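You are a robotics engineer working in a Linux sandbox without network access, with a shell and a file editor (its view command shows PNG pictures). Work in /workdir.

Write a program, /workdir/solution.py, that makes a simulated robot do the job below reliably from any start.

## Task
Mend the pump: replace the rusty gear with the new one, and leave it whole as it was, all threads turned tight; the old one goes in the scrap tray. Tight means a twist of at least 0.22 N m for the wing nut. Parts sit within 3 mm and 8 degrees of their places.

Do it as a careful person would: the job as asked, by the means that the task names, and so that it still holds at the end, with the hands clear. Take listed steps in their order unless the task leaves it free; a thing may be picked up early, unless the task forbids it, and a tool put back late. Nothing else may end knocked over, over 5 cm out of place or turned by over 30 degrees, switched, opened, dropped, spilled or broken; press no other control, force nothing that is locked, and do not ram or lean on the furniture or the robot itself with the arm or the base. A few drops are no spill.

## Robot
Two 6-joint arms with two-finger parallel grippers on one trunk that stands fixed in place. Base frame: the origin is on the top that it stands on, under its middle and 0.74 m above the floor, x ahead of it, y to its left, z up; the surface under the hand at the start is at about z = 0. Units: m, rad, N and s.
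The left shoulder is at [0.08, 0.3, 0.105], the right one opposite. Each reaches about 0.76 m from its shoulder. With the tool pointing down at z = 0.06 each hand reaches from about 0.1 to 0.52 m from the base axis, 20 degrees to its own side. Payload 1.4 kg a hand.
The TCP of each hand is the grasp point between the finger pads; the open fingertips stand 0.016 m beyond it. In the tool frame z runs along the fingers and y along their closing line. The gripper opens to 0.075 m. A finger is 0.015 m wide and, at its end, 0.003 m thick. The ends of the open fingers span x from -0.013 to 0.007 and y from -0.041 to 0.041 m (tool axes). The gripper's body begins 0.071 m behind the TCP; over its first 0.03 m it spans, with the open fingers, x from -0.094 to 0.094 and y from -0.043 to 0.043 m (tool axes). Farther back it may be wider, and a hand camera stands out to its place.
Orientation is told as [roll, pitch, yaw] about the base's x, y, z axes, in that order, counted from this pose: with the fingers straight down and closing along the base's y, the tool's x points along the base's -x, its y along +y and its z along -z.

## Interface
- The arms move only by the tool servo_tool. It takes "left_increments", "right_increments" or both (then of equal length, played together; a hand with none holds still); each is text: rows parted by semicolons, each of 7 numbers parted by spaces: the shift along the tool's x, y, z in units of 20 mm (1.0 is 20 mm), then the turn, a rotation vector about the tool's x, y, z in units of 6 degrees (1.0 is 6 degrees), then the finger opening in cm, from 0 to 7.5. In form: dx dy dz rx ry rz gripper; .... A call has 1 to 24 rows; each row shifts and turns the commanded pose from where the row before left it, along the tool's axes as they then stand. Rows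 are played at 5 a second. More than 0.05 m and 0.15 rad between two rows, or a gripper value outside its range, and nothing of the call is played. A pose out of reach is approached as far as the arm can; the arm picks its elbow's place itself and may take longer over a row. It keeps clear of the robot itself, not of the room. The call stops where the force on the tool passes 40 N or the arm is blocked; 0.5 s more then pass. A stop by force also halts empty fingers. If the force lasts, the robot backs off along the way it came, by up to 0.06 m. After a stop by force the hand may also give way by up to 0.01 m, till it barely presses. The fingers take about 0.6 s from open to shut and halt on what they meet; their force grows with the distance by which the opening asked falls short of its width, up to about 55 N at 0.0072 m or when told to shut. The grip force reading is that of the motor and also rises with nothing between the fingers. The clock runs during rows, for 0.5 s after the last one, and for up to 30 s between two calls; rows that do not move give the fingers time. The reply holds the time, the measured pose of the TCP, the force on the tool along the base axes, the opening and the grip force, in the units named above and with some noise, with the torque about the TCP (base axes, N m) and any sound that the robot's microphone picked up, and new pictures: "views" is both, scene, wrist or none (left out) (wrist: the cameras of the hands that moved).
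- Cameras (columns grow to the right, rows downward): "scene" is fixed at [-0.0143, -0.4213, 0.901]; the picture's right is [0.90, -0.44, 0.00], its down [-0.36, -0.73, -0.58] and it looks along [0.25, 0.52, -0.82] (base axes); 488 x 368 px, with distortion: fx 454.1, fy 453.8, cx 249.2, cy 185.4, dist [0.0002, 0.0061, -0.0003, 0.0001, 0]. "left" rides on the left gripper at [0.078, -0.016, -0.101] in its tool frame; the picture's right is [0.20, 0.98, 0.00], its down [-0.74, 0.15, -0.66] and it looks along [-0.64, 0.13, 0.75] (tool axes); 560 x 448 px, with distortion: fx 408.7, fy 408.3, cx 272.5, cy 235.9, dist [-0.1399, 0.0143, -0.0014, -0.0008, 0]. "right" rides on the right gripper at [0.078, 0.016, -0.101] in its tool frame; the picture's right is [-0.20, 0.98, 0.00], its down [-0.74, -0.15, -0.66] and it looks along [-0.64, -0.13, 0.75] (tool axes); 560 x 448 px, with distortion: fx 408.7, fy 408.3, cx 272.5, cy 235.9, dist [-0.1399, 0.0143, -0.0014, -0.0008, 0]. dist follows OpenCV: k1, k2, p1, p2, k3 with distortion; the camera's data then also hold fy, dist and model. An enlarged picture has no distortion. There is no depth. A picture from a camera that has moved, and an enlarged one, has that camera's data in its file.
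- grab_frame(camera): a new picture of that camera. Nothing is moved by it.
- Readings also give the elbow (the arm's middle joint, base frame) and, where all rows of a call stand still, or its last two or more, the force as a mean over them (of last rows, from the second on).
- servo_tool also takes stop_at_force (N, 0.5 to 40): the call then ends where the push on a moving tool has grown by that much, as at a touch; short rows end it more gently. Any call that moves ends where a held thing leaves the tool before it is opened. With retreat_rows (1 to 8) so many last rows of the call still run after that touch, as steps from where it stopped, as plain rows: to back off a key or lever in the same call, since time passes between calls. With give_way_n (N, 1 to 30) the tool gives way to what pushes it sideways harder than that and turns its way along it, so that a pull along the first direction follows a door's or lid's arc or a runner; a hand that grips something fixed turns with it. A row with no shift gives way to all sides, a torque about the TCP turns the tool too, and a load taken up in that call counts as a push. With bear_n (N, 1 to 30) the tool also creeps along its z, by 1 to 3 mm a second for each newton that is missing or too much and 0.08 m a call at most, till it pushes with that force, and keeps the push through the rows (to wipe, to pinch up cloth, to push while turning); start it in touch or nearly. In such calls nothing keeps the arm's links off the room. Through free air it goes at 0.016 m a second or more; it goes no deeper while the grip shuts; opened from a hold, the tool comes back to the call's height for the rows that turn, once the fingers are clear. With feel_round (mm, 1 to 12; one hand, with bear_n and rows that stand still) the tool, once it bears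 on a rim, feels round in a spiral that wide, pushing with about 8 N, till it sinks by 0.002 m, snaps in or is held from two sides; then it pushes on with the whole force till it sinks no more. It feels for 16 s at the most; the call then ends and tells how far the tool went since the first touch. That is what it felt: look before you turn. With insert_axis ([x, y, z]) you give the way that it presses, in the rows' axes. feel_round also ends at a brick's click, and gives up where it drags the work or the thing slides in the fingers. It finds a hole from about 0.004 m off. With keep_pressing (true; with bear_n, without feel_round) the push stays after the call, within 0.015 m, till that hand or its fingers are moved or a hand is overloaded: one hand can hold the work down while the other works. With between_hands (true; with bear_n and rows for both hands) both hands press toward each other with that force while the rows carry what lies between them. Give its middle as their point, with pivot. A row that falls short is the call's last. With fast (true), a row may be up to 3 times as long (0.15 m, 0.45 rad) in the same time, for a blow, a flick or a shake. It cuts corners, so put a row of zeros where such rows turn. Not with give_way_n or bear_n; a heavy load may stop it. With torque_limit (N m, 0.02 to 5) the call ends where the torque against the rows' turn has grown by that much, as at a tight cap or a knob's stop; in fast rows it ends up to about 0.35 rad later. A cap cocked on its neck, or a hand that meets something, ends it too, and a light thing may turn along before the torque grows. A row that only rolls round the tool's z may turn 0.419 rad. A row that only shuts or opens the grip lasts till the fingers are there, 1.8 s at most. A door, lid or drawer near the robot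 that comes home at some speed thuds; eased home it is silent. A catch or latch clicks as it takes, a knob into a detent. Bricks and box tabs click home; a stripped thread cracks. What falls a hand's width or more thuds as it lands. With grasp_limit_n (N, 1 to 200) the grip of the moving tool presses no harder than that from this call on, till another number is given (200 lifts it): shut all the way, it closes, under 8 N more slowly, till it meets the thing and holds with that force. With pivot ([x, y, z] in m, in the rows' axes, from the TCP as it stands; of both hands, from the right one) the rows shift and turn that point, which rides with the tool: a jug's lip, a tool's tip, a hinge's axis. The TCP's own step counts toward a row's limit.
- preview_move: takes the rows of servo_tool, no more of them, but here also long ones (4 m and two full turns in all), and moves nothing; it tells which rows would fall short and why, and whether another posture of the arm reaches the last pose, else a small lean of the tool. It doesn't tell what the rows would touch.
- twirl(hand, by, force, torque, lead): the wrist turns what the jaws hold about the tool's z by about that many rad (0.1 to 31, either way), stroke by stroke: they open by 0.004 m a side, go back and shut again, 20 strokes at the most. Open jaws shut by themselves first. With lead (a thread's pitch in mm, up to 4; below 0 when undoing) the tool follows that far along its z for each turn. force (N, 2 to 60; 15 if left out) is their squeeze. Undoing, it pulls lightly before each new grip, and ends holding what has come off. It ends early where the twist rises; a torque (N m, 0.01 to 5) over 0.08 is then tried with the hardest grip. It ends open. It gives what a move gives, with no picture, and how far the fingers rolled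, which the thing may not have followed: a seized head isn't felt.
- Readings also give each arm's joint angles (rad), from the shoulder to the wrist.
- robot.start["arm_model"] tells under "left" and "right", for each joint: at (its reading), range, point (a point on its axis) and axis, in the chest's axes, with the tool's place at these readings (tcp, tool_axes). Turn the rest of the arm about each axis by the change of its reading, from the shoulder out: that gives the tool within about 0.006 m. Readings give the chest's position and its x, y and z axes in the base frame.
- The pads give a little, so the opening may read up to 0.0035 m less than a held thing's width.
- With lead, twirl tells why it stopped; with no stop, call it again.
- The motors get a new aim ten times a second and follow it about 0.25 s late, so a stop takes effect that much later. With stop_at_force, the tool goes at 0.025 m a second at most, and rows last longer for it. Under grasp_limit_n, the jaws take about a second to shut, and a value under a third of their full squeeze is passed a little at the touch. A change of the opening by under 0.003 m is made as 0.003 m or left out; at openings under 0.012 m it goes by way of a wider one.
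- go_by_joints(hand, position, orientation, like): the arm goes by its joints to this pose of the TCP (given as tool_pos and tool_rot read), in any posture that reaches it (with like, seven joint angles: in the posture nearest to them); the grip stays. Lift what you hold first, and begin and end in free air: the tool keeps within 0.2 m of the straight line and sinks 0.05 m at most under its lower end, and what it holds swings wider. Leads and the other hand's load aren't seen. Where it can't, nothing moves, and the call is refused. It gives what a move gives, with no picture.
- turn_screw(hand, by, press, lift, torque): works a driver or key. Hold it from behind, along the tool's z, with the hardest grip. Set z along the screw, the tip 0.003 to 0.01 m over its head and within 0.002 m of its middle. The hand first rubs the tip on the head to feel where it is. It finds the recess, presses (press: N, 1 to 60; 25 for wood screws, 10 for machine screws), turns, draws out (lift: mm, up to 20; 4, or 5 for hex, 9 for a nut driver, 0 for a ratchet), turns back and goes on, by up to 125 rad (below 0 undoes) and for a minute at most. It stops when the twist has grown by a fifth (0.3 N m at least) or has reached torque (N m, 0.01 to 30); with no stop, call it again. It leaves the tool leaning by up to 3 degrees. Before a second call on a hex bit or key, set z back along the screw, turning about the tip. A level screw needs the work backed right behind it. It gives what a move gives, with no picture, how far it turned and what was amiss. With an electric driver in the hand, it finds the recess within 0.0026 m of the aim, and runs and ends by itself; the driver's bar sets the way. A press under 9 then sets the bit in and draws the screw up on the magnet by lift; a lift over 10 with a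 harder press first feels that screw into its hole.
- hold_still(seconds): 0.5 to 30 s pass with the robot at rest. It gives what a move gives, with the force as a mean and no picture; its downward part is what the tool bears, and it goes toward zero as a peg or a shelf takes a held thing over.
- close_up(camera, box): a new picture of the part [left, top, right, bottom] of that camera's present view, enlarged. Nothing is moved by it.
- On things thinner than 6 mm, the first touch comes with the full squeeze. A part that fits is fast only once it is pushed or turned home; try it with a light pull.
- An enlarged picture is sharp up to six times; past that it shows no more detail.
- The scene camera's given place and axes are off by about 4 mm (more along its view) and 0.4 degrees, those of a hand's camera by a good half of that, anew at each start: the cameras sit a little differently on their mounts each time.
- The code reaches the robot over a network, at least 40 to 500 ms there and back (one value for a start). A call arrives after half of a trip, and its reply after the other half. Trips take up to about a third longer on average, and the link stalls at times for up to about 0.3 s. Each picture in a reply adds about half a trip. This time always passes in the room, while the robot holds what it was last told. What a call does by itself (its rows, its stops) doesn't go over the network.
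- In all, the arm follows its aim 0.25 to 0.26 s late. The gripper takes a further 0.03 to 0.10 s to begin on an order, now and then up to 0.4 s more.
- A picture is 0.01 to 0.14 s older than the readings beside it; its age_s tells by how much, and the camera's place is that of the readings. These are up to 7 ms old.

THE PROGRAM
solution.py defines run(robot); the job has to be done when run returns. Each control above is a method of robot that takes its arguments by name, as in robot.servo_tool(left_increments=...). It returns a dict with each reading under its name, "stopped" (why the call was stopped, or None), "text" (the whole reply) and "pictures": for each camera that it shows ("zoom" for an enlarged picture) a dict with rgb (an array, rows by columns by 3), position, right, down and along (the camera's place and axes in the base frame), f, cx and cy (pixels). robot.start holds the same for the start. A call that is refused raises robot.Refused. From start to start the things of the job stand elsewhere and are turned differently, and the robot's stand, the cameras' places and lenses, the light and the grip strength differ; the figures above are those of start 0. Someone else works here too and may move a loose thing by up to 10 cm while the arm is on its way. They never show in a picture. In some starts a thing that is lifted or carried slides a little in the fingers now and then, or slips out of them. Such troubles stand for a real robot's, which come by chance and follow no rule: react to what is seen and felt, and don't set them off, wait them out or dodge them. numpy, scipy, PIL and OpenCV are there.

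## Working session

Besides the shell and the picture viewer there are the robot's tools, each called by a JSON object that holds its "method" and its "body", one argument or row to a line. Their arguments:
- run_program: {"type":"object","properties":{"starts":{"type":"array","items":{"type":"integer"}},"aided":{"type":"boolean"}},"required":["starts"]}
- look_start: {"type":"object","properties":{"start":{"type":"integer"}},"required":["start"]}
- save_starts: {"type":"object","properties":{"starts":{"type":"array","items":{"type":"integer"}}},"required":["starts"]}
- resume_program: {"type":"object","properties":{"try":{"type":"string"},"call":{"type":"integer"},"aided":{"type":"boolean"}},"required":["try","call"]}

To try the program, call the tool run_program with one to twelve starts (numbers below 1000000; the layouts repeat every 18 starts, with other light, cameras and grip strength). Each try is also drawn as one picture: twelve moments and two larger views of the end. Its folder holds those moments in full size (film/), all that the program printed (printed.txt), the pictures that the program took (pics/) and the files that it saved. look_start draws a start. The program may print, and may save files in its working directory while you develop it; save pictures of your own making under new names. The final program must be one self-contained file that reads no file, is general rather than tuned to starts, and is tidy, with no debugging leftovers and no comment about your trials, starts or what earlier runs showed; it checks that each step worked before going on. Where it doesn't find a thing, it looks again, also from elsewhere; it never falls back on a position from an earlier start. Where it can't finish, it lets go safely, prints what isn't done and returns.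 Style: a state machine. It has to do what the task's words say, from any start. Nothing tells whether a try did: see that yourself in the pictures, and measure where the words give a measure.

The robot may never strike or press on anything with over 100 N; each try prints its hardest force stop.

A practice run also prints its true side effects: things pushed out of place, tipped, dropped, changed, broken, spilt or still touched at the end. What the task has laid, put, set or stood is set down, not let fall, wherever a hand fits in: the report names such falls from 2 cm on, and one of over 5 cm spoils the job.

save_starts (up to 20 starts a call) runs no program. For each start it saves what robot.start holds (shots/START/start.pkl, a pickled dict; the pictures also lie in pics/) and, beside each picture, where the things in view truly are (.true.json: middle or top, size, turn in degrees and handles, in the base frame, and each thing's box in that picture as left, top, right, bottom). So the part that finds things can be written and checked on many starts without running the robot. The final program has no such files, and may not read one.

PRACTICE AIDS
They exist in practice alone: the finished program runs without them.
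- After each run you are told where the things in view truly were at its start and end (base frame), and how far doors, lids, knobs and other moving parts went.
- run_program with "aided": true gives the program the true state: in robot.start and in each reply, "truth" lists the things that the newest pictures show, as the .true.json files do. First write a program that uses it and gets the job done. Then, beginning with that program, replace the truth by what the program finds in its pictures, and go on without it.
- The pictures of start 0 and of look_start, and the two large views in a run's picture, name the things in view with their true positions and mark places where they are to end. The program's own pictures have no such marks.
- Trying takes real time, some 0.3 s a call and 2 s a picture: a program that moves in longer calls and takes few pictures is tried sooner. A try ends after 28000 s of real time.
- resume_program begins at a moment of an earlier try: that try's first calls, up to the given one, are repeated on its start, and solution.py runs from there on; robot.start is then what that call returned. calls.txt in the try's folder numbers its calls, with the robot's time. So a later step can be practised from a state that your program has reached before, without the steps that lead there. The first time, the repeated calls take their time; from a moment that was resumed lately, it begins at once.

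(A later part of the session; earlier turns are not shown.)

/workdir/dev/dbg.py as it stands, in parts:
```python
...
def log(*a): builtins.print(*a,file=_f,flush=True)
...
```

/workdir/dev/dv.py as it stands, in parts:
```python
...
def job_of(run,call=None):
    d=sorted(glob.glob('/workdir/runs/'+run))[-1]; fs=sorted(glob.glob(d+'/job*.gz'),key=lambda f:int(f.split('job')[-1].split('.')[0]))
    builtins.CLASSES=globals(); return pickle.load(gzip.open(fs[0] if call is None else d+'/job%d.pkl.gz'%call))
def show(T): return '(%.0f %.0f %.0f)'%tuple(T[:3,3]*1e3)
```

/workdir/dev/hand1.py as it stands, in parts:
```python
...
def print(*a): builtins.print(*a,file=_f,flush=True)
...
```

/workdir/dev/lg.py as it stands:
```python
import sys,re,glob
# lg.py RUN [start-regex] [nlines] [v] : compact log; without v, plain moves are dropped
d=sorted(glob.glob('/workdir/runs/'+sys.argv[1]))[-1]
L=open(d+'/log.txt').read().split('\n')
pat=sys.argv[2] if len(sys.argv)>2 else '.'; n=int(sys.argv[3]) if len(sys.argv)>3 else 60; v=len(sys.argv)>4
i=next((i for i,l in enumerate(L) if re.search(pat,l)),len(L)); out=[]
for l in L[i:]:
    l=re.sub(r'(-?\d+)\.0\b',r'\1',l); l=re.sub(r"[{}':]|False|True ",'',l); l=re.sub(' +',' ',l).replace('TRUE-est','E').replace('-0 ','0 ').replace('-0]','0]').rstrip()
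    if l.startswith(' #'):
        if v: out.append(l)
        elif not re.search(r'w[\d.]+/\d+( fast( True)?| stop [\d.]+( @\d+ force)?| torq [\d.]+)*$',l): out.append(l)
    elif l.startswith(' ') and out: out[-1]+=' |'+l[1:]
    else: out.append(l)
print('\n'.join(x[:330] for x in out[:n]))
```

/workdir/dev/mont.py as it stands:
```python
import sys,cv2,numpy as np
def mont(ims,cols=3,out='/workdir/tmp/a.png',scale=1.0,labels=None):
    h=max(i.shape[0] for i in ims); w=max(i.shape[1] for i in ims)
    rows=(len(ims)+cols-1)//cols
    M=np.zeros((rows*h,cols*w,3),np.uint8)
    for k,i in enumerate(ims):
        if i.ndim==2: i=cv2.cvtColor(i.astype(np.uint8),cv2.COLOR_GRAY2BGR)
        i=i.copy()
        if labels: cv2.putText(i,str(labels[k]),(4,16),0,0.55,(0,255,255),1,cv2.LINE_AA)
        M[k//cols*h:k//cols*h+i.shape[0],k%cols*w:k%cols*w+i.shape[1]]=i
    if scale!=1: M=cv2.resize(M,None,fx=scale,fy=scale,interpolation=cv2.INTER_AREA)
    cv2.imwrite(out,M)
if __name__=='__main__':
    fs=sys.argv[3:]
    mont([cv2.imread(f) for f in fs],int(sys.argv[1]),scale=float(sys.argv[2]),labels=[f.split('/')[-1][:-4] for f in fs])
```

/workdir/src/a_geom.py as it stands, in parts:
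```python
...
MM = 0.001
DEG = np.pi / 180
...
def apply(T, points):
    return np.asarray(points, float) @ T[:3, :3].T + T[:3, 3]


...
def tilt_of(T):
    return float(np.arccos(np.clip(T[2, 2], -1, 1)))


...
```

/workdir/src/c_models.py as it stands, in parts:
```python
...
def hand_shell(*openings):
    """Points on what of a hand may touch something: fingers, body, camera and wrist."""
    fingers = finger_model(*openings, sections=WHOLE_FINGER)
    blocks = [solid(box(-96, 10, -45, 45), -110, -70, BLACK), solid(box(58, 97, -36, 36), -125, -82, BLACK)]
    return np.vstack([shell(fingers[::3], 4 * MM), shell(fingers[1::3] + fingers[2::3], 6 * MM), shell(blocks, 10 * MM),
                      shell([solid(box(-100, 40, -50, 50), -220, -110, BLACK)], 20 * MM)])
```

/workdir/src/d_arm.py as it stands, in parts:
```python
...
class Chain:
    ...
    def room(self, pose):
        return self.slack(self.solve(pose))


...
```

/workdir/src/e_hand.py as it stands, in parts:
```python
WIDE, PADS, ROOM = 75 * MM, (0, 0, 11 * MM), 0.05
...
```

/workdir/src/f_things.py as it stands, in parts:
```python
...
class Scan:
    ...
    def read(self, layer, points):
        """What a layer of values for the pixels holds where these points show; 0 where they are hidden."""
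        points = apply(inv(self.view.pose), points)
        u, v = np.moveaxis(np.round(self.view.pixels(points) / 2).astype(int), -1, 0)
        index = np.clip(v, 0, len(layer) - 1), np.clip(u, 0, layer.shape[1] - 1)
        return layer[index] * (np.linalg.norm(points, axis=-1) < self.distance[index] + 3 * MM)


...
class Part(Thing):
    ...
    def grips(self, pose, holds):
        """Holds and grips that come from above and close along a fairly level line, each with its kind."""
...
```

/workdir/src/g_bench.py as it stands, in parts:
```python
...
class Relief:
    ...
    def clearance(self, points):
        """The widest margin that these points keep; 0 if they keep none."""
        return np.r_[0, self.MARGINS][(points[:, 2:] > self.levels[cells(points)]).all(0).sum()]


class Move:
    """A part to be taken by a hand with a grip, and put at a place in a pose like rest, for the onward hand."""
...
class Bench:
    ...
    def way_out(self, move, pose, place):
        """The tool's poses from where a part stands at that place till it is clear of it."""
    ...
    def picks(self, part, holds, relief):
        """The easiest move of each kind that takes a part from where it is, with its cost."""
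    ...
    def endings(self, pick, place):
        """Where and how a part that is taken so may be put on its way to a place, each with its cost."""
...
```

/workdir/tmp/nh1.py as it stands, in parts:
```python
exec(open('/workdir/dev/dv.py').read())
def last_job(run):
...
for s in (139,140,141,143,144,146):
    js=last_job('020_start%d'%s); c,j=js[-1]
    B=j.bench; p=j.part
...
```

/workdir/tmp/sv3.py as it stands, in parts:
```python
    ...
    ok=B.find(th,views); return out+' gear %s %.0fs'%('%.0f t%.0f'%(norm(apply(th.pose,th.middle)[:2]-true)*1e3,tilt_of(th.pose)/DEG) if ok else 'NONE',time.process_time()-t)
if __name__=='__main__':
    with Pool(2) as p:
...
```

View /workdir/tmp/o.png

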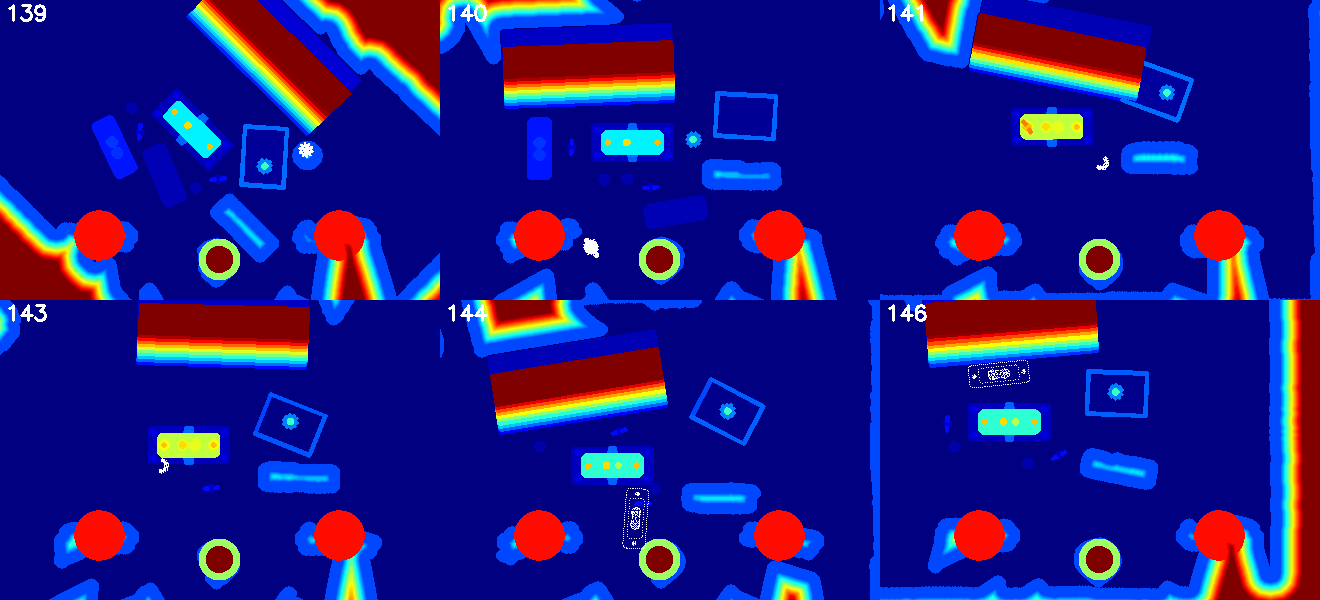

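```bash
cd /workdir; cat > tmp/nh2.py <<'E'
exec(open('/workdir/dev/dv.py').read())
def why(B,p):
    relief=B.relief(p); C=collections.Counter()
    for hand,(kind,hold,grip) in itertools.product(B.hands,p.grips(p.pose,p.holds)):
        m=Move(p,hand,hold,grip); poses=B.way_out(m,p.pose,p.place); pts=apply(poses[0],hand_shell(hold.thickness+7*MM,hold.opening))
        pts[:,2]+=max(-apply(p.pose,p.shell)[:,2].min(),0)
        r=hand.room(*poses)>=ROOM; c=relief.clearance(pts)>0
        s=all(pr.clearance(apply(grip,hand_shell(hold.thickness+2*MM))).min()>0 for pr in p.model)
        C[hand.side[0],p.holds.index(hold),'R'*r+'C'*int(c)+'S'*s]+=1
    print('  ',sorted(C.items()))
    pk=B.picks(p,p.holds,relief); print('  picks',len(pk),[(round(c,1),m.hand.side[0],p.holds.index(m.hold),[(round(e[0],1),e[1]) for e in B.endings(m,'pump')]) for c,m in pk[:8]])
if __name__=='__main__':
  for s,c in ((139,291),(140,204),(140,208),(141,453),(143,338),(144,305),(146,346)):
    j=job_of('020_start%d'%s,c); B=j.bench; p=j.part
    print(s,c,p.name,p.pose is not None and (show(p.pose),round(tilt_of(p.pose)/DEG)))
    if p.pose is not None: why(B,p)
E
OMP_NUM_THREADS=1 python3 tmp/nh2.py; python3 dev/lg.py 020_start141 "WEIGH wing nut table .5.3" 40 | cut -c1-250 | head -5;  grep -n "wing nut" runs/020_start141/log.txt | tail -50 | head -30 | cut -c1-160
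```

```text
139 291 new gear ('(194 -182 61)', 11)

799:WEIGH wing nut  TRUE-est[-163.3 54.5 -49.2] dy51 tilt90/38 no hand can move it
800:RECOVER wing nut  TRUE-est[-163.3 54.5 -49.2] dy51 tilt90/38
801:CHOOSE wing nut  TRUE-est[-163.3 54.5 -49.2] dy51 tilt90/38
802:SEARCH wing nut  TRUE-est[-163.3 54.5 -49.2] dy51 tilt90/38
809:    onpump wing nut 0.00/5 [-0.0 0.0 6.0 -0.0 0.0 96.0]
810:    onpump wing nut 0.00/0 [0.0 0.0 0.0 0.0 0.0 0.0]
811:    onpump wing nut 0.00/8 [-0.0 0.0 3.0 -0.0 0.0 36.0]
812:    seek wing nut [400.6 -77.7 58.6] y-25.3 t60.7 T119 22.6s
813:CHOOSE wing nut  TRUE-est[-165.7 59.3 -45.7] dy-26 tilt90/119
814:WEIGH wing nut  TRUE-est[-165.7 59.3 -45.7] dy-26 tilt90/119 no hand can move it
815:RECOVER wing nut  TRUE-est[-165.7 59.3 -45.7] dy-26 tilt90/119
816:CHOOSE wing nut  TRUE-est[-165.7 59.3 -45.7] dy-26 tilt90/119
817:SEARCH wing nut  TRUE-est[-165.7 59.3 -45.7] dy-26 tilt90/119
824:    onpump wing nut 0.00/2 [-0.0 0.0 7.0 -0.0 0.0 108.0]
825:    onpump wing nut 0.00/0 [0.0 0.0 0.0 0.0 0.0 0.0]
826:    onpump wing nut 0.00/1 [-0.0 0.0 7.0 -0.0 0.0 132.0]
827:    seek wing nut [407.2 -77.8 56.5] y-23.8 t83.7 T84 35.9s
828:CHOOSE wing nut  TRUE-est[-168.0 54.2 -49.6] dy-27 tilt90/84
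829:WEIGH wing nut  TRUE-est[-168.0 54.2 -49.6] dy-27 tilt90/84 no hand can move it
830:RECOVER wing nut  TRUE-est[-168.0 54.2 -49.6] dy-27 tilt90/84
831:CHOOSE wing nut  TRUE-est[-168.0 54.2 -49.6] dy-27 tilt90/84
832:SEARCH wing nut  TRUE-est[-168.0 54.2 -49.6] dy-27 tilt90/84
839:    onpump wing nut 0.00/0 [0.0 0.0 0.0 0.0 0.0 0.0]
840:    onpump wing nut 0.03/68 [0.0 0.0 3.1 0.0 -0.0 0.1]
841:    onpump wing nut 0.03/15 [0.0 -0.0 5.0 0.0 -0.0 168.0]
842:    seek wing nut [411.4 -66.8 59.1] y-8.6 t90.0 T90 26.5s
843:CHOOSE wing nut  TRUE-est[-167.1 62.6 -51.1] dy-42 tilt90/90
844:WEIGH wing nut  TRUE-est[-167.1 62.6 -51.1] dy-42 tilt90/90 no hand can move it
845:RECOVER wing nut  TRUE-est[-167.1 62.6 -51.1] dy-42 tilt90/90
846:CHOOSE wing nut  TRUE-est[-167.1 62.6 -51.1] dy-42 tilt90/90Traceback (most recent call last):
  File "/workdir/tmp/nh2.py", line 16, in <module>
    if p.pose is not None: why(B,p)
                           ~~~^^^^^
  File "/workdir/tmp/nh2.py", line 5, in why
    m=Move(p,hand,hold,grip); poses=B.way_out(m,p.pose,p.place); pts=apply(poses[0],hand_shell(hold.thickness+7*MM,hold.opening))
                                    ~~~~~~~~~^^^^^^^^^^^^^^^^^^
  File "/workdir/src/g_bench.py", line 191, in way_out
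    rise = {'pump': part.clear + 3 * MM - pose[2, 3], 'tray': 45 * MM, 'table': 25 * MM}[place]
           ~~~~~~~~~~~~~~~~~~~~~~~~~~~~~~~~~~~~~~~~~~~~~~~~~~~~~~~~~~~~~~~~~~~~~~~~~~~~~^^^^^^^
KeyError: 'hand'
```

```bash
cd /workdir; sed -i 's/((139,291),/((139,301),/' tmp/nh2.py; OMP_NUM_THREADS=1 python3 tmp/nh2.py;  python3 dev/lg.py 020_start141 "APPROACH wing nut table.*tilt90" 26 v | cut -c1-200
```

```text
139 301 new gear ('(127 -176 23)', 89)
   [(('l', 0, ''), 5), (('l', 0, 'C'), 7), (('l', 0, 'CS'), 3), (('l', 0, 'RC'), 2), (('l', 0, 'RS'), 13), (('l', 1, ''), 5), (('l', 1, 'C'), 5), (('l', 1, 'CS'), 4), (('l', 1, 'RC'), 2), (('l', 1, 'RS'), 13), (('l', 1, 'S'), 1), (('l', 2, 'CS'), 9), (('l', 2, 'RCS'), 3), (('l', 2, 'RS'), 9), (('l', 2, 'S'), 9), (('l', 3, 'CS'), 11), (('l', 3, 'RCS'), 3), (('l', 3, 'RS'), 9), (('l', 3, 'S'), 7), (('r', 0, ''), 1), (('r', 0, 'C'), 1), (('r', 0, 'R'), 4), (('r', 0, 'RC'), 8), (('r', 0, 'RCS'), 3), (('r', 0, 'RS'), 7), (('r', 0, 'S'), 6), (('r', 1, ''), 1), (('r', 1, 'R'), 4), (('r', 1, 'RC'), 7), (('r', 1, 'RCS'), 4), (('r', 1, 'RS'), 8), (('r', 1, 'S'), 6), (('r', 2, 'CS'), 3), (('r', 2, 'RCS'), 9), (('r', 2, 'RS'), 13), (('r', 2, 'S'), 5), (('r', 3, 'CS'), 4), (('r', 3, 'RCS'), 10), (('r', 3, 'RS'), 11), (('r', 3, 'S'), 5)]
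  picks 32 [(np.float64(0.9), 'r', 0, [(0, 'pump')]), (np.float64(1.1), 'r', 2, []), (np.float64(1.2), 'r', 0, [(0, 'pump')]), (np.float64(1.2), 'r', 3, []), (np.float64(1.3), 'r', 1, []), (np.float64(1.4), 'r', 2, []), (np.float64(1.5), 'r', 3, []), (np.float64(1.7), 'l', 2, [])]
140 204 rusty gear ('(18 140 13)', 88)
   [(('l', 0, ''), 4), (('l', 0, 'R'), 8), (('l', 0, 'RS'), 9), (('l', 0, 'S'), 9), (('l', 1, ''), 3), (('l', 1, 'R'), 9), (('l', 1, 'RS'), 9), (('l', 1, 'S'), 9), (('l', 2, 'RS'), 14), (('l', 2, 'S'), 16), (('l', 3, 'RS'), 14), (('l', 3, 'S'), 16), (('r', 0, ''), 8), (('r', 0, 'R'), 4), (('r', 0, 'RS'), 3), (('r', 0, 'S'), 15), (('r', 1, ''), 9), (('r', 1, 'R'), 3), (('r', 1, 'RS'), 4), (('r', 1, 'S'), 14), (('r', 2, 'RS'), 7), (('r', 2, 'S'), 23), (('r', 3, 'RS'), 7), (('r', 3, 'S'), 23)]
  picks 0 []
140 208 rusty gear ('(12 155 5)', 61)
   [(('l', 0, ''), 1), (('l', 0, 'CS'), 3), (('l', 0, 'R'), 3), (('l', 0, 'RCS'), 3), (('l', 0, 'RS'), 14), (('l', 0, 'S'), 6), (('l', 1, ''), 1), (('l', 1, 'CS'), 3), (('l', 1, 'R'), 2), (('l', 1, 'RC'), 2), (('l', 1, 'RCS'), 1), (('l', 1, 'RS'), 15), (('l', 1, 'S'), 6), (('l', 2, 'CS'), 3), (('l', 2, 'RCS'), 1), (('l', 2, 'RS'), 19), (('l', 2, 'S'), 7), (('l', 3, 'CS'), 3), (('l', 3, 'RCS'), 1), (('l', 3, 'RS'), 19), (('l', 3, 'S'), 7), (('r', 0, ''), 4), (('r', 0, 'CS'), 3), (('r', 0, 'RCS'), 3), (('r', 0, 'RS'), 4), (('r', 0, 'S'), 16), (('r', 1, ''), 3), (('r', 1, 'C'), 2), (('r', 1, 'CS'), 1), (('r', 1, 'RCS'), 3), (('r', 1, 'RS'), 4), (('r', 1, 'S'), 17), (('r', 2, 'CS'), 1), (('r', 2, 'RCS'), 3), (('r', 2, 'RS'), 4), (('r', 2, 'S'), 22), (('r', 3, 'CS'), 1), (('r', 3, 'RCS'), 3), (('r', 3, 'RS'), 4), (('r', 3, 'S'), 22)]
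  picks 18 [(np.float64(1.8), 'l', 0, [(0, 'pump'), (14, 'table'), (14, 'table'), (21, 'table')]), (np.float64(1.9), 'l', 1, [(14, 'table'), (21, 'table')]), (np.float64(2.3), 'l', 0, [(0, 'pump'), (14, 'table'), (14, 'table'), (21, 'table')]), (np.float64(2.7), 'l', 3, [(14, 'table'), (14, 'table'), (21, 'table')]), (np.float64(2.9), 'r', 3, [(14, 'table'), (14, 'table'), (21, 'table')]), (np.float64(3.0), 'r', 0, [(0, 'pump'), (14, 'table'), (14, 'table'), (21, 'table')]), (np.float64(3.2), 'r', 2, [(14, 'table'), (14, 'table'), (21, 'table')]), (np.float64(3.2), 'l', 0, [(0, 'pump'), (14, 'table'), (21, 'table')])]
141 453 wing nut ('(231 -19 8)', 90)
   [(('l', 2, 'CS'), 2), (('l', 2, 'RCS'), 5), (('l', 2, 'RS'), 18), (('l', 2, 'S'), 5), (('r', 2, 'CS'), 4), (('r', 2, 'RCS'), 3), (('r', 2, 'RS'), 6), (('r', 2, 'S'), 17)]
  picks 8 [(np.float64(1.9), 'l', 2, []), (np.float64(2.0), 'l', 2, []), (np.float64(2.1), 'r', 2, []), (np.float64(2.1), 'r', 2, []), (np.float64(2.2), 'l', 2, []), (np.float64(2.4), 'r', 2, []), (np.float64(2.9), 'l', 2, [(np.float64(12.2), 'table')]), (np.float64(3.0), 'l', 2, [])]
143 338 washer ('(259 -9 127)', 1)
APPROACH wing nut table E[0.6 -0.2 0] dy-4 tilt90/90
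 #446 l t1172 n28 [257.3 15.8 112.5] y-129.1 t1.6 lag[1.6 1.7 1] F[-0.5 1.7 -0.1] Tz-0.04 w50.7/50 |spot wing nut 0.68/136 [-1.1 -2.3 0 0 0 -0.7]
 #447 l t1175 n6 [241.3 -2.1 56.2] y-132.6 t20.9 lag[2.5 1.2 0] F[0.9 -0.9 0.3] Tz0.00 w50.7/50 |spot wing nut 0.63/127 [-0.3 -1.8 0 0 0 0.9]
TAKE wing nut table E[2.1 3.8 0] dy-5 tilt90/90
 #448 l t1176 n1 [238.3 -4.2 55.1] y-132.8 t21.9 lag[0 0.7 -1.2] F[0.2 1.1 -1.5] Tz-0.03 w50.7/50
 #449 l t1179 n13 [238.2 -5 27.2] y-132.8 t22.2 lag[-0.2 0 1] F[-0.8 0.5 1.5] Tz0.02 w50.7/50 stop 8 |spot wing nut 0.58/126 [0.7 1.3 0 0 0 -0.1]
 #451 l t1180 n1 [238.4 -3.9 25.8] y-132.7 t22.1 lag[-0.7 -0.2 -0.4] F[-0.1 0.3 0.9] Tz0.03 w50.7/50
 #452 l t1181 n2 [238.4 -3.7 24.8] y-132.7 t22.2 lag[-0.7 0 2.6] F[-1.3 0.5 12.4] Tz0.00 w50.4/50
 #453 l t1182 n2 [238 -2.5 22.1] y-132.7 t21.8 lag[-1.1 1.2 -0.1] F[-1.6 -0.3 6.7] Tz0.02 w31.5/31
WEIGH wing nut table E[5.3 -3.5 0] dy-11 tilt90/90 the fingers missed it
RECOVER wing nut table E[5.3 -3.5 0] dy-11 tilt90/90
 #454 l t1184 n2 [243 -7.8 25.6] y-132.9 t23.7 lag[3.9 -4.2 3.3] F[-0.7 0 7.3] Tz0.01 w50.2/50
 #455 l t1185 n4 [239.2 -4.3 51.3] y-132.9 t22.5 lag[0.1 -0.7 -2.7] F[-0.1 -1.4 -2.6] Tz0.00 w50.4/50
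CHOOSE wing nut table E[5.3 -3.5 0] dy-11 tilt90/90
APPROACH wing nut table E[5.3 -3.5 0] dy-11 tilt90/90
 #456 l t1188 n6 [253.8 10.1 111.3] y-129.4 t0.5 lag[-1.9 -1.2 -1] F[-1.7 2.3 -1.3] Tz-0.02 w50.4/50 |spot wing nut 0.36/136 [4.7 -3.1 0 0 0 2.2]
 #457 l t1190 n6 [243.1 -6.3 54.1] y-130.8 t21.8 lag[-0.1 0.1 -2.1] F[1.4 -2.7 0.3] Tz0.02 w50.4/50 |spot wing nut 0.36/127 [-0.7 -3 0 0 0 8.2]
TAKE wing nut table E[2.8 1.6 0] dy-22 tilt90/90
 #458 l t1191 n2 [239 -7.6 56.5] y-122.9 t22.6 lag[-1.2 1 0.2] F[0 2.3 -0.9] Tz-0.02 w50.4/50
 #459 l t1192 n1 [241 -11.1 56.8] y-122.8 t22.7 lag[0.7 -2.5 0.5] F[-1.3 2.8 -0.6] Tz-0.05 w50.4/50
 #460 l t1193 n1 [240.3 -9.2 56.6] y-122 t22.4 lag[0 -0.6 0.4] F[1.3 -0.2 0.9] Tz-0.02 w50.4/50
 #461 l t1196 n12 [240.1 -7.5 26.7] y-121.9 t21.9 lag[-0.2 1 0.5] F[-0.3 0.1 1.7] Tz-0.03 w50.4/50 stop 8 |spot wing nut 0.28/126 [1.1 1.2 0 0 0 3.9]
 #463 l t1197 n1 [240 -6.4 25.9] y-118.9 t22.5 lag[-0.3 0.6 -0.4] F[0.1 1.7 3.9] Tz-0.09 w50.4/50
 #464 l t1198 n2 [240.9 -5.6 24.8] y-118.9 t22.6 lag[0.6 1.5 2.5] F[-3 0.4 14.1] Tz0.01 w50.2/50
 #465 l t1199 n2 [239.5 -4.2 22.1] y-118.8 t22.1 lag[-0.8 2.8 -0.1] F[-1.3 2.1 5.7] Tz0.02 w31.2/31
WEIGH wing nut table E[2.3 0.1 0] dy-26 tilt90/90 the fingers missed itTraceback (most recent call last):
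  File "/workdir/tmp/nh2.py", line 16, in <module>
    if p.pose is not None: why(B,p)
                           ~~~^^^^^
  File "/workdir/tmp/nh2.py", line 5, in why
    m=Move(p,hand,hold,grip); poses=B.way_out(m,p.pose,p.place); pts=apply(poses[0],hand_shell(hold.thickness+7*MM,hold.opening))
                                    ~~~~~~~~~^^^^^^^^^^^^^^^^^^
  File "/workdir/src/g_bench.py", line 191, in way_out
    rise = {'pump': part.clear + 3 * MM - pose[2, 3], 'tray': 45 * MM, 'table': 25 * MM}[place]
           ~~~~~~~~~~~~~~~~~~~~~~~~~~~~~~~~~~~~~~~~~~~~~~~~~~~~~~~~~~~~~~~~~~~~~~~~~~~~~^^^^^^^
KeyError: 'hand'
```

```bash
cd /workdir; ls runs | sed 's/_start.*//' | uniq -c | tr '\n' ' '; cat > tmp/ns.py <<'E'
import glob,re
for d in sorted(glob.glob('/workdir/runs/0[12]*')):
    try: L=open(d+'/log.txt').read().split('\n')
    except: continue
    for i,l in enumerate(L):
        if l.startswith('WEIGH') and ('slipped' in l or 'left the' in l) and not any(x.startswith('DROP') for x in L[max(i-5,0):i]):
            st=next((x for x in L[i-1::-1] if x[:1].isupper()),'').split()[0]
            mv=next((x for x in L[i-1::-1] if x.startswith(' #')),'')
            print(d[-12:],st,l[6:].replace('TRUE-est','').replace('it slipped out of the fingers','')[:70],re.findall(r'\[.*?\]',mv)[0],re.findall(r'@\d+| n\d+',mv))
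E
python3 tmp/ns.py; grep -l . runs/01[0-9]*/log.txt | wc -l
```

```text
      1 002       1 003       1 004       2 005       1 006       1 007       1 008       1 009      12 010       1 011       1 012       1 013       4 014       8 015      12 016      12 017      12 018       1 019      12 020 /016_start78 LIFT wear plate table [0.3 0.8 -64.5] dy-0 tilt0/0  [337.7 67.3 137.5] [' n17', '@17']
/016_start78 CARRY wear plate pump [-36.0 14.3 -136.1] dy-14 tilt167/1  [292.4 159.9 161.7] [' n27', '@18']
/016_start79 CARRY wing nut table [-0.4 -2.2 -26.0] dy1 tilt0/0  [338.8 279.0 44.0] [' n20', '@20']
/016_start79 CARRY wing nut pump [-0.5 6.9 -85.4] dy8 tilt0/0  [332.9 248.1 103.5] [' n21', '@10']
/016_start80 CARRY new gear pump [-16.2 15.7 -61.2] dy7 tilt1/0  [254.8 154.3 126.6] [' n23', '@7']
/016_start80 CARRY wear plate pump [5.9 6.0 -68.6] dy2 tilt0/0  [249.5 306.0 86.7] [' n24', '@5']
/016_start87 INSERT new gear pump [0.4 0.3 -25.7] dy0 tilt0/0  [337.4 93.7 118.8] [' n1', '@1']
/016_start87 INSERT wear plate pump [-4.1 -0.4 -31.0] dy-0 tilt0/1  [338.4 111.4 104.2] [' n25', '@12']
/016_start87 CARRY washer pump [-7.4 21.8 -116.7] dy0 tilt0/0  [334.0 183.1 144.2] [' n16', '@12']
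017_start102 LIFT wear plate table [-99.1 -73.6 -125.1] dy-63 tilt168/2  [316.6 -27.0 149.5] [' n8', '@8']
020_start136 LIFT cover table [-0.4 1.3 -54.3] dy-0 tilt0/0  [349.1 173.6 137.7] [' n15', '@15']
020_start137 CARRY cover table [-0.5 -1.0 -38.3] dy5 tilt0/1  [217.4 102.3 58.4] [' n16', '@15']
020_start137 LIFT wear plate table [-0.3 -0.7 -36.3] dy-0 tilt0/0  [342.1 56.5 108.2] [' n17', '@10']
020_start139 CARRY new gear table [-90.1 19.6 -74.7] dy2 tilt90/11  [190.5 -172.1 118.6] [' n38', '@7']
020_start146 LIFT wear plate table [-5.4 1.8 -37.3] dy1 tilt180/13  [465.7 120.6 54.6] [' n9', '@7']
64
```

```bash
cd /workdir; sed -i 's/(143,338)/(143,371)/; s/((139,301),(140,204),(140,208),(141,453),/(/' tmp/nh2.py; OMP_NUM_THREADS=1 python3 tmp/nh2.py | sed 's/np.float64//g' | cut -c1-900;  grep -B7 "steps farther" runs/020_start14[04]/log.txt | cut -c22-200 | head -40
```

```text
143 371 wing nut ('(231 126 8)', 85)
   [(('l', 2, ''), 7), (('l', 2, 'R'), 19), (('l', 2, 'RS'), 2), (('l', 2, 'S'), 2), (('r', 2, ''), 21), (('r', 2, 'R'), 5), (('r', 2, 'RS'), 2), (('r', 2, 'S'), 2)]
  picks 0 []
144 305 cover ('(102 59 25)', 180)
   [(('l', 0, 'RS'), 24), (('l', 0, 'S'), 6), (('l', 1, 'RS'), 25), (('l', 1, 'S'), 5), (('l', 2, 'RS'), 25), (('l', 2, 'S'), 5), (('l', 3, 'R'), 2), (('l', 3, 'RS'), 22), (('l', 3, 'S'), 6), (('l', 4, 'R'), 2), (('l', 4, 'RS'), 23), (('l', 4, 'S'), 5), (('l', 5, 'R'), 6), (('l', 5, 'RS'), 16), (('l', 5, 'S'), 8), (('l', 6, ''), 2), (('l', 6, 'R'), 4), (('l', 6, 'RS'), 21), (('l', 6, 'S'), 3), (('r', 0, 'RS'), 28), (('r', 0, 'S'), 2), (('r', 1, 'RS'), 28), (('r', 1, 'S'), 2), (('r', 2, 'RS'), 28), (('r', 2, 'S'), 2), (('r', 3, 'R'), 2), (('r', 3, 'RS'), 24), (('r', 3, 'S'), 4), (('r', 4, 'R'), 2), (('r', 4, 'RS'), 26), (('r', 4, 'S'), 2), (('r',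 5, 'R'), 6), (('r', 5, 'RS'), 19), (('r', 5, 'S'), 5), (('r', 6, 'R'), 6), (('r', 6, 'RS'), 21), (('r', 6, 'S'), 3)]
  picks 0 []
146 346 cover ('(373 207 127)', 0)
.txt-CHOOSE rusty gear  TRUE-est[5.3 -5.3 0.0] dy-0 tilt90/90
.txt-WEIGH rusty gear  TRUE-est[5.3 -5.3 0.0] dy-0 tilt90/90 no hand can move it
.txt-RECOVER rusty gear  TRUE-est[5.3 -5.3 0.0] dy-0 tilt90/90
.txt-CHOOSE rusty gear  TRUE-est[5.3 -5.3 0.0] dy-0 tilt90/90
.txt-SEARCH rusty gear  TRUE-est[5.3 -5.3 0.0] dy-0 tilt90/90
.txt- #226 r t718 n9 [77.4 143.8 175.8] y155.3 t13.4 lag[1.6 1.0 2.9] F[0.5 -3.5 -2.1] Tz0.02 w0.0/0   right hand out of reach, approached as far as the arm can: row 8 (row 8: the
.txt-    sight False 0.00/0 [0.0 0.0 0.0 0.0 0.0 0.0]
.txt:WEIGH rusty gear  TRUE-est[5.3 -5.3 0.0] dy-0 tilt90/90 row 1 steps farther than a row can; nothing moved
.txt-RECOVER rusty gear  TRUE-est[5.3 -5.3 0.0] dy-0 tilt90/90
.txt-CHOOSE rusty gear  TRUE-est[5.3 -5.3 0.0] dy-0 tilt90/90
.txt-SEARCH rusty gear  TRUE-est[5.3 -5.3 0.0] dy-0 tilt90/90
.txt- #229 r t725 n2 [77.3 143.9 175.8] y155.3 t13.4 lag[1.6 1.0 2.9] F[0.3 -2.6 -1.4] Tz0.02 w0.0/0   right hand out of reach, approached as far as the arm can: row 1 (row 1: the
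.txt-    sight False 0.00/0 [0.0 0.0 0.0 0.0 0.0 0.0]
.txt:WEIGH rusty gear  TRUE-est[5.3 -5.3 0.0] dy-0 tilt90/90 row 1 steps farther than a row can; nothing moved

.txt-    spot cover 0.66/489 [-0.2 0.2 0.0 0.0 0.0 -0.1]
.txt- #279 l t806 n4 [131.6 103.5 53.0] y-114.2 t0.4 lag[0.9 -0.7 -1.2] F[0.2 0.5 1.4] Tz-0.02 w67.8/68  
.txt-    spot cover 0.63/485 [-0.3 -1.0 0.0 -0.0 -0.0 0.2]
.txt-TAKE cover table TRUE-est[0.1 0.4 -0.6] dy0 tilt180/180
.txt- #280 l t808 n1 [130.4 102.6 53.7] y-114.4 t0.1 lag[0.0 -0.5 -0.4] F[-0.5 -0.3 -0.5] Tz0.00 w67.8/68  
.txt- #281 l t811 n13 [130.5 103.4 25.0] y-114.3 t0.0 lag[0.2 0.3 0.9] F[0.5 0.2 1.4] Tz-0.04 w67.8/68 {'stop': 8.0} 
.txt-    spot cover 0.57/363 [1.2 0.4 0.0 0.0 -0.0 -179.8]
.txt:WEIGH cover table TRUE-est[-9.0 -2.0 -0.6] dy109 tilt177/180 row 2 steps farther than a row can; nothing moved

.txt- #423 l t1248 n1 [240.4 439.5 19.0] y37.5 t27.9 lag[0.4 0.5 -1.1] F[0.8 0.1 -0.9] Tz-0.03 w68.0/68  
.txt- #424 l t1249 n1 [240.1 439.1 20.0] y37.4 t27.8 lag[0.1 0.1 -0.2] F[2.6 2.3 -1.1] Tz0.00 w68.0/68  
.txt- #425 l t1251 n2 [239.6 439.2 20.3] y37.4 t28.0 lag[-0.4 0.2 0.2] F[2.2 1.1 -0.3] Tz0.00 w55.9/49  
.txt-LIFT cover table TRUE-est[2.1 -0.5 2.0] dy180 tilt180/180
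.txt- #426 l t1253 n9 [247.7 445.4 44.9] y37.5 t25.3 lag[7.8 6.5 -5.5] F[0.3 0.4 -6.5] Tz0.00 w55.9/49  
.txt-    inhand 0.71/171 0.73/172 [1.4 -0.2 -1.7 -0.2 0.2 -0.1] TRUE-est[2.3 0.2 -1.3] dy180 tilt177/178
.txt-CARRY cover table TRUE-est[2.3 0.2 -1.3] dy180 tilt177/178
.txt:WEIGH cover table TRUE-est[4.3 4.2 63.7] dy-179 tilt166/178 row 1 steps farther than a row can; nothing movedTraceback (most recent call last):
  File "/workdir/tmp/nh2.py", line 16, in <module>
    if p.pose is not None: why(B,p)
                           ~~~^^^^^
  File "/workdir/tmp/nh2.py", line 5, in why
    m=Move(p,hand,hold,grip); poses=B.way_out(m,p.pose,p.place); pts=apply(poses[0],hand_shell(hold.thickness+7*MM,hold.opening))
                                    ~~~~~~~~~^^^^^^^^^^^^^^^^^^
  File "/workdir/src/g_bench.py", line 191, in way_out
    rise = {'pump': part.clear + 3 * MM - pose[2, 3], 'tray': 45 * MM, 'table': 25 * MM}[place]
           ~~~~~~~~~~~~~~~~~~~~~~~~~~~~~~~~~~~~~~~~~~~~~~~~~~~~~~~~~~~~~~~~~~~~~~~~~~~~~^^^^^^^
KeyError: 'hand'
```

```bash
cd /workdir; grep -n -B22 -m1 "no clear way" runs/020_start135/log.txt | cut -c1-260; grep -n -B12 -m1 "no clear way" runs/020_start139/log.txt | cut -c1-220; grep -h "out of reach" runs/020_start1*/calls.txt | head -3
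```

```text
972- #589 l t1652 n16 [75.4 9.5 176.5] y-86.7 t5.2 lag[4.1 -2.8 -0.1] F[0.4 -0.3 -1.1] Tz0.00 w0.0/0  
973-    sight True 0.60/363 [-0.1 1.1 -0.8 0.4 0.0 0.3]
974-    seek wing nut [74.0 -42.7 0.7] y-3.2 t27.1 T27 8.1s
975-CHOOSE wing nut  TRUE-est[1.3 -0.0 -2.7] dy-17 tilt118/27
976-WEIGH wing nut  TRUE-est[1.3 -0.0 -2.7] dy-17 tilt118/27 no hand can move it
977-RECOVER wing nut  TRUE-est[1.3 -0.0 -2.7] dy-17 tilt118/27
978-CHOOSE wing nut  TRUE-est[1.3 -0.0 -2.7] dy-17 tilt118/27
979-SEARCH wing nut  TRUE-est[1.3 -0.0 -2.7] dy-17 tilt118/27
980- #590 l t1664 n4 [75.6 3.5 176.7] y-86.3 t4.9 lag[3.7 -2.3 0.3] F[-0.2 2.4 -2.1] Tz-0.02 w0.0/0  
981-    sight True 0.59/333 [0.0 0.1 -0.2 0.1 -0.0 -0.0]
982-    seek wing nut [71.2 -42.4 0.0] y-21.0 t0.0 T0 12.0s
983-CHOOSE wing nut  TRUE-est[-0.6 -0.9 -3.1] dy1 tilt118/0
984-WEIGH wing nut  TRUE-est[-0.6 -0.9 -3.1] dy1 tilt118/0 no hand can move it
985-RECOVER wing nut  TRUE-est[-0.6 -0.9 -3.1] dy1 tilt118/0
986-CHOOSE wing nut  TRUE-est[-0.6 -0.9 -3.1] dy1 tilt118/0
987-SEARCH wing nut  TRUE-est[-0.6 -0.9 -3.1] dy1 tilt118/0
988- #591 l t1679 n3 [74.1 3.9 176.4] y-86.6 t4.8 lag[4.4 -2.3 0.0] F[0.8 -1.9 0.6] Tz-0.04 w0.0/0  
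989-    sight True 0.60/331 [0.2 0.1 -0.2 0.1 -0.1 0.0]
990-    seek wing nut None 5.3s
991-    seek wing nut None 5.2s
992-    seek wing nut None 5.6s
993-    seek wing nut None 9.5s
994:WEIGH wing nut  TRUE-est[-0.6 -0.9 -3.1] dy1 tilt118/0 the hand has no clear way
679-    sight True 0.60/700 [-0.4 -0.0 0.7 0.2 0.0 -0.2]
680- #416 l t1479 n7 [334.2 138.3 186.6] y-86.1 t19.6 lag[10.2 -3.5 -1.0] F[0.2 -1.9 0.2] Tz0.01 w0.0/0  
681-    sight True 0.59/700 [-0.8 -1.2 0.4 -0.1 0.2 -0.1]
682- #417 l t1482 n13 [278.0 75.2 183.4] y0.7 t19.2 lag[12.0 -2.9 -1.9] F[1.0 -0.5 0.1] Tz0.01 w0.0/0  
683-    sight True 0.58/700 [1.0 1.0 0.1 0.2 -0.2 0.1]
684- #418 l t1485 n7 [263.1 143.6 166.2] y-42.6 t5.0 lag[10.0 -4.5 -1.7] F[-1.5 1.7 -1.9] Tz0.01 w0.0/0  
685-    sight True 0.63/700 [-0.6 -1.0 0.7 -0.3 0.2 -0.1]
686- #419 l t1486 n3 [212.0 184.5 180.3] y-43.0 t5.8 lag[11.1 -4.0 0.7] F[2.3 -1.6 1.2] Tz0.00 w0.0/0  
687- #420 l t1489 n11 [214.5 391.5 178.1] y28.6 t5.4 lag[9.7 -3.3 0.0] F[1.9 1.2 1.5] Tz0.00 w0.0/0  
688-    seek new gear [333.8 -291.7 220.7] y149.0 t64.4 T116 52.0s
689-CHOOSE new gear  TRUE-est[-58.5 -13.0 -173.6] dy16 tilt180/116
690-APPROACH new gear table TRUE-est[-58.5 -13.0 -173.6] dy16 tilt180/116
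691:WEIGH new gear table TRUE-est[-58.5 -13.0 -173.6] dy16 tilt180/116 the hand has no clear way
```

```bash
cd /workdir; grep -h -o "out of reach.*" runs/0[12]*/log.txt | sed -E 's/row [0-9]+/row N/g; s/[0-9.]+/N/g' | cut -c1-200 | sort | uniq -c | sort -rn | head; grep -c "out of reach" runs/01[678]*/log.txt runs/020*/log.txt | grep -v ":0" | tr '\n' ' '
```

```text
     18 out of reach, approached as far as the arm can: row N (row N: the arm would meet the robot's body; short by N m and N rad)
      4 out of reach, approached as far as the arm can: row N (row N: the arm would meet the other arm; short by N m and N rad)
      4 out of reach, approached as far as the arm can: row N (row N: the arm can't take that pose from this posture; short by N m and N rad)
runs/016_start72/log.txt:3 runs/016_start80/log.txt:1 runs/020_start135/log.txt:12 runs/020_start136/log.txt:2 runs/020_start139/log.txt:4 runs/020_start140/log.txt:2 
```

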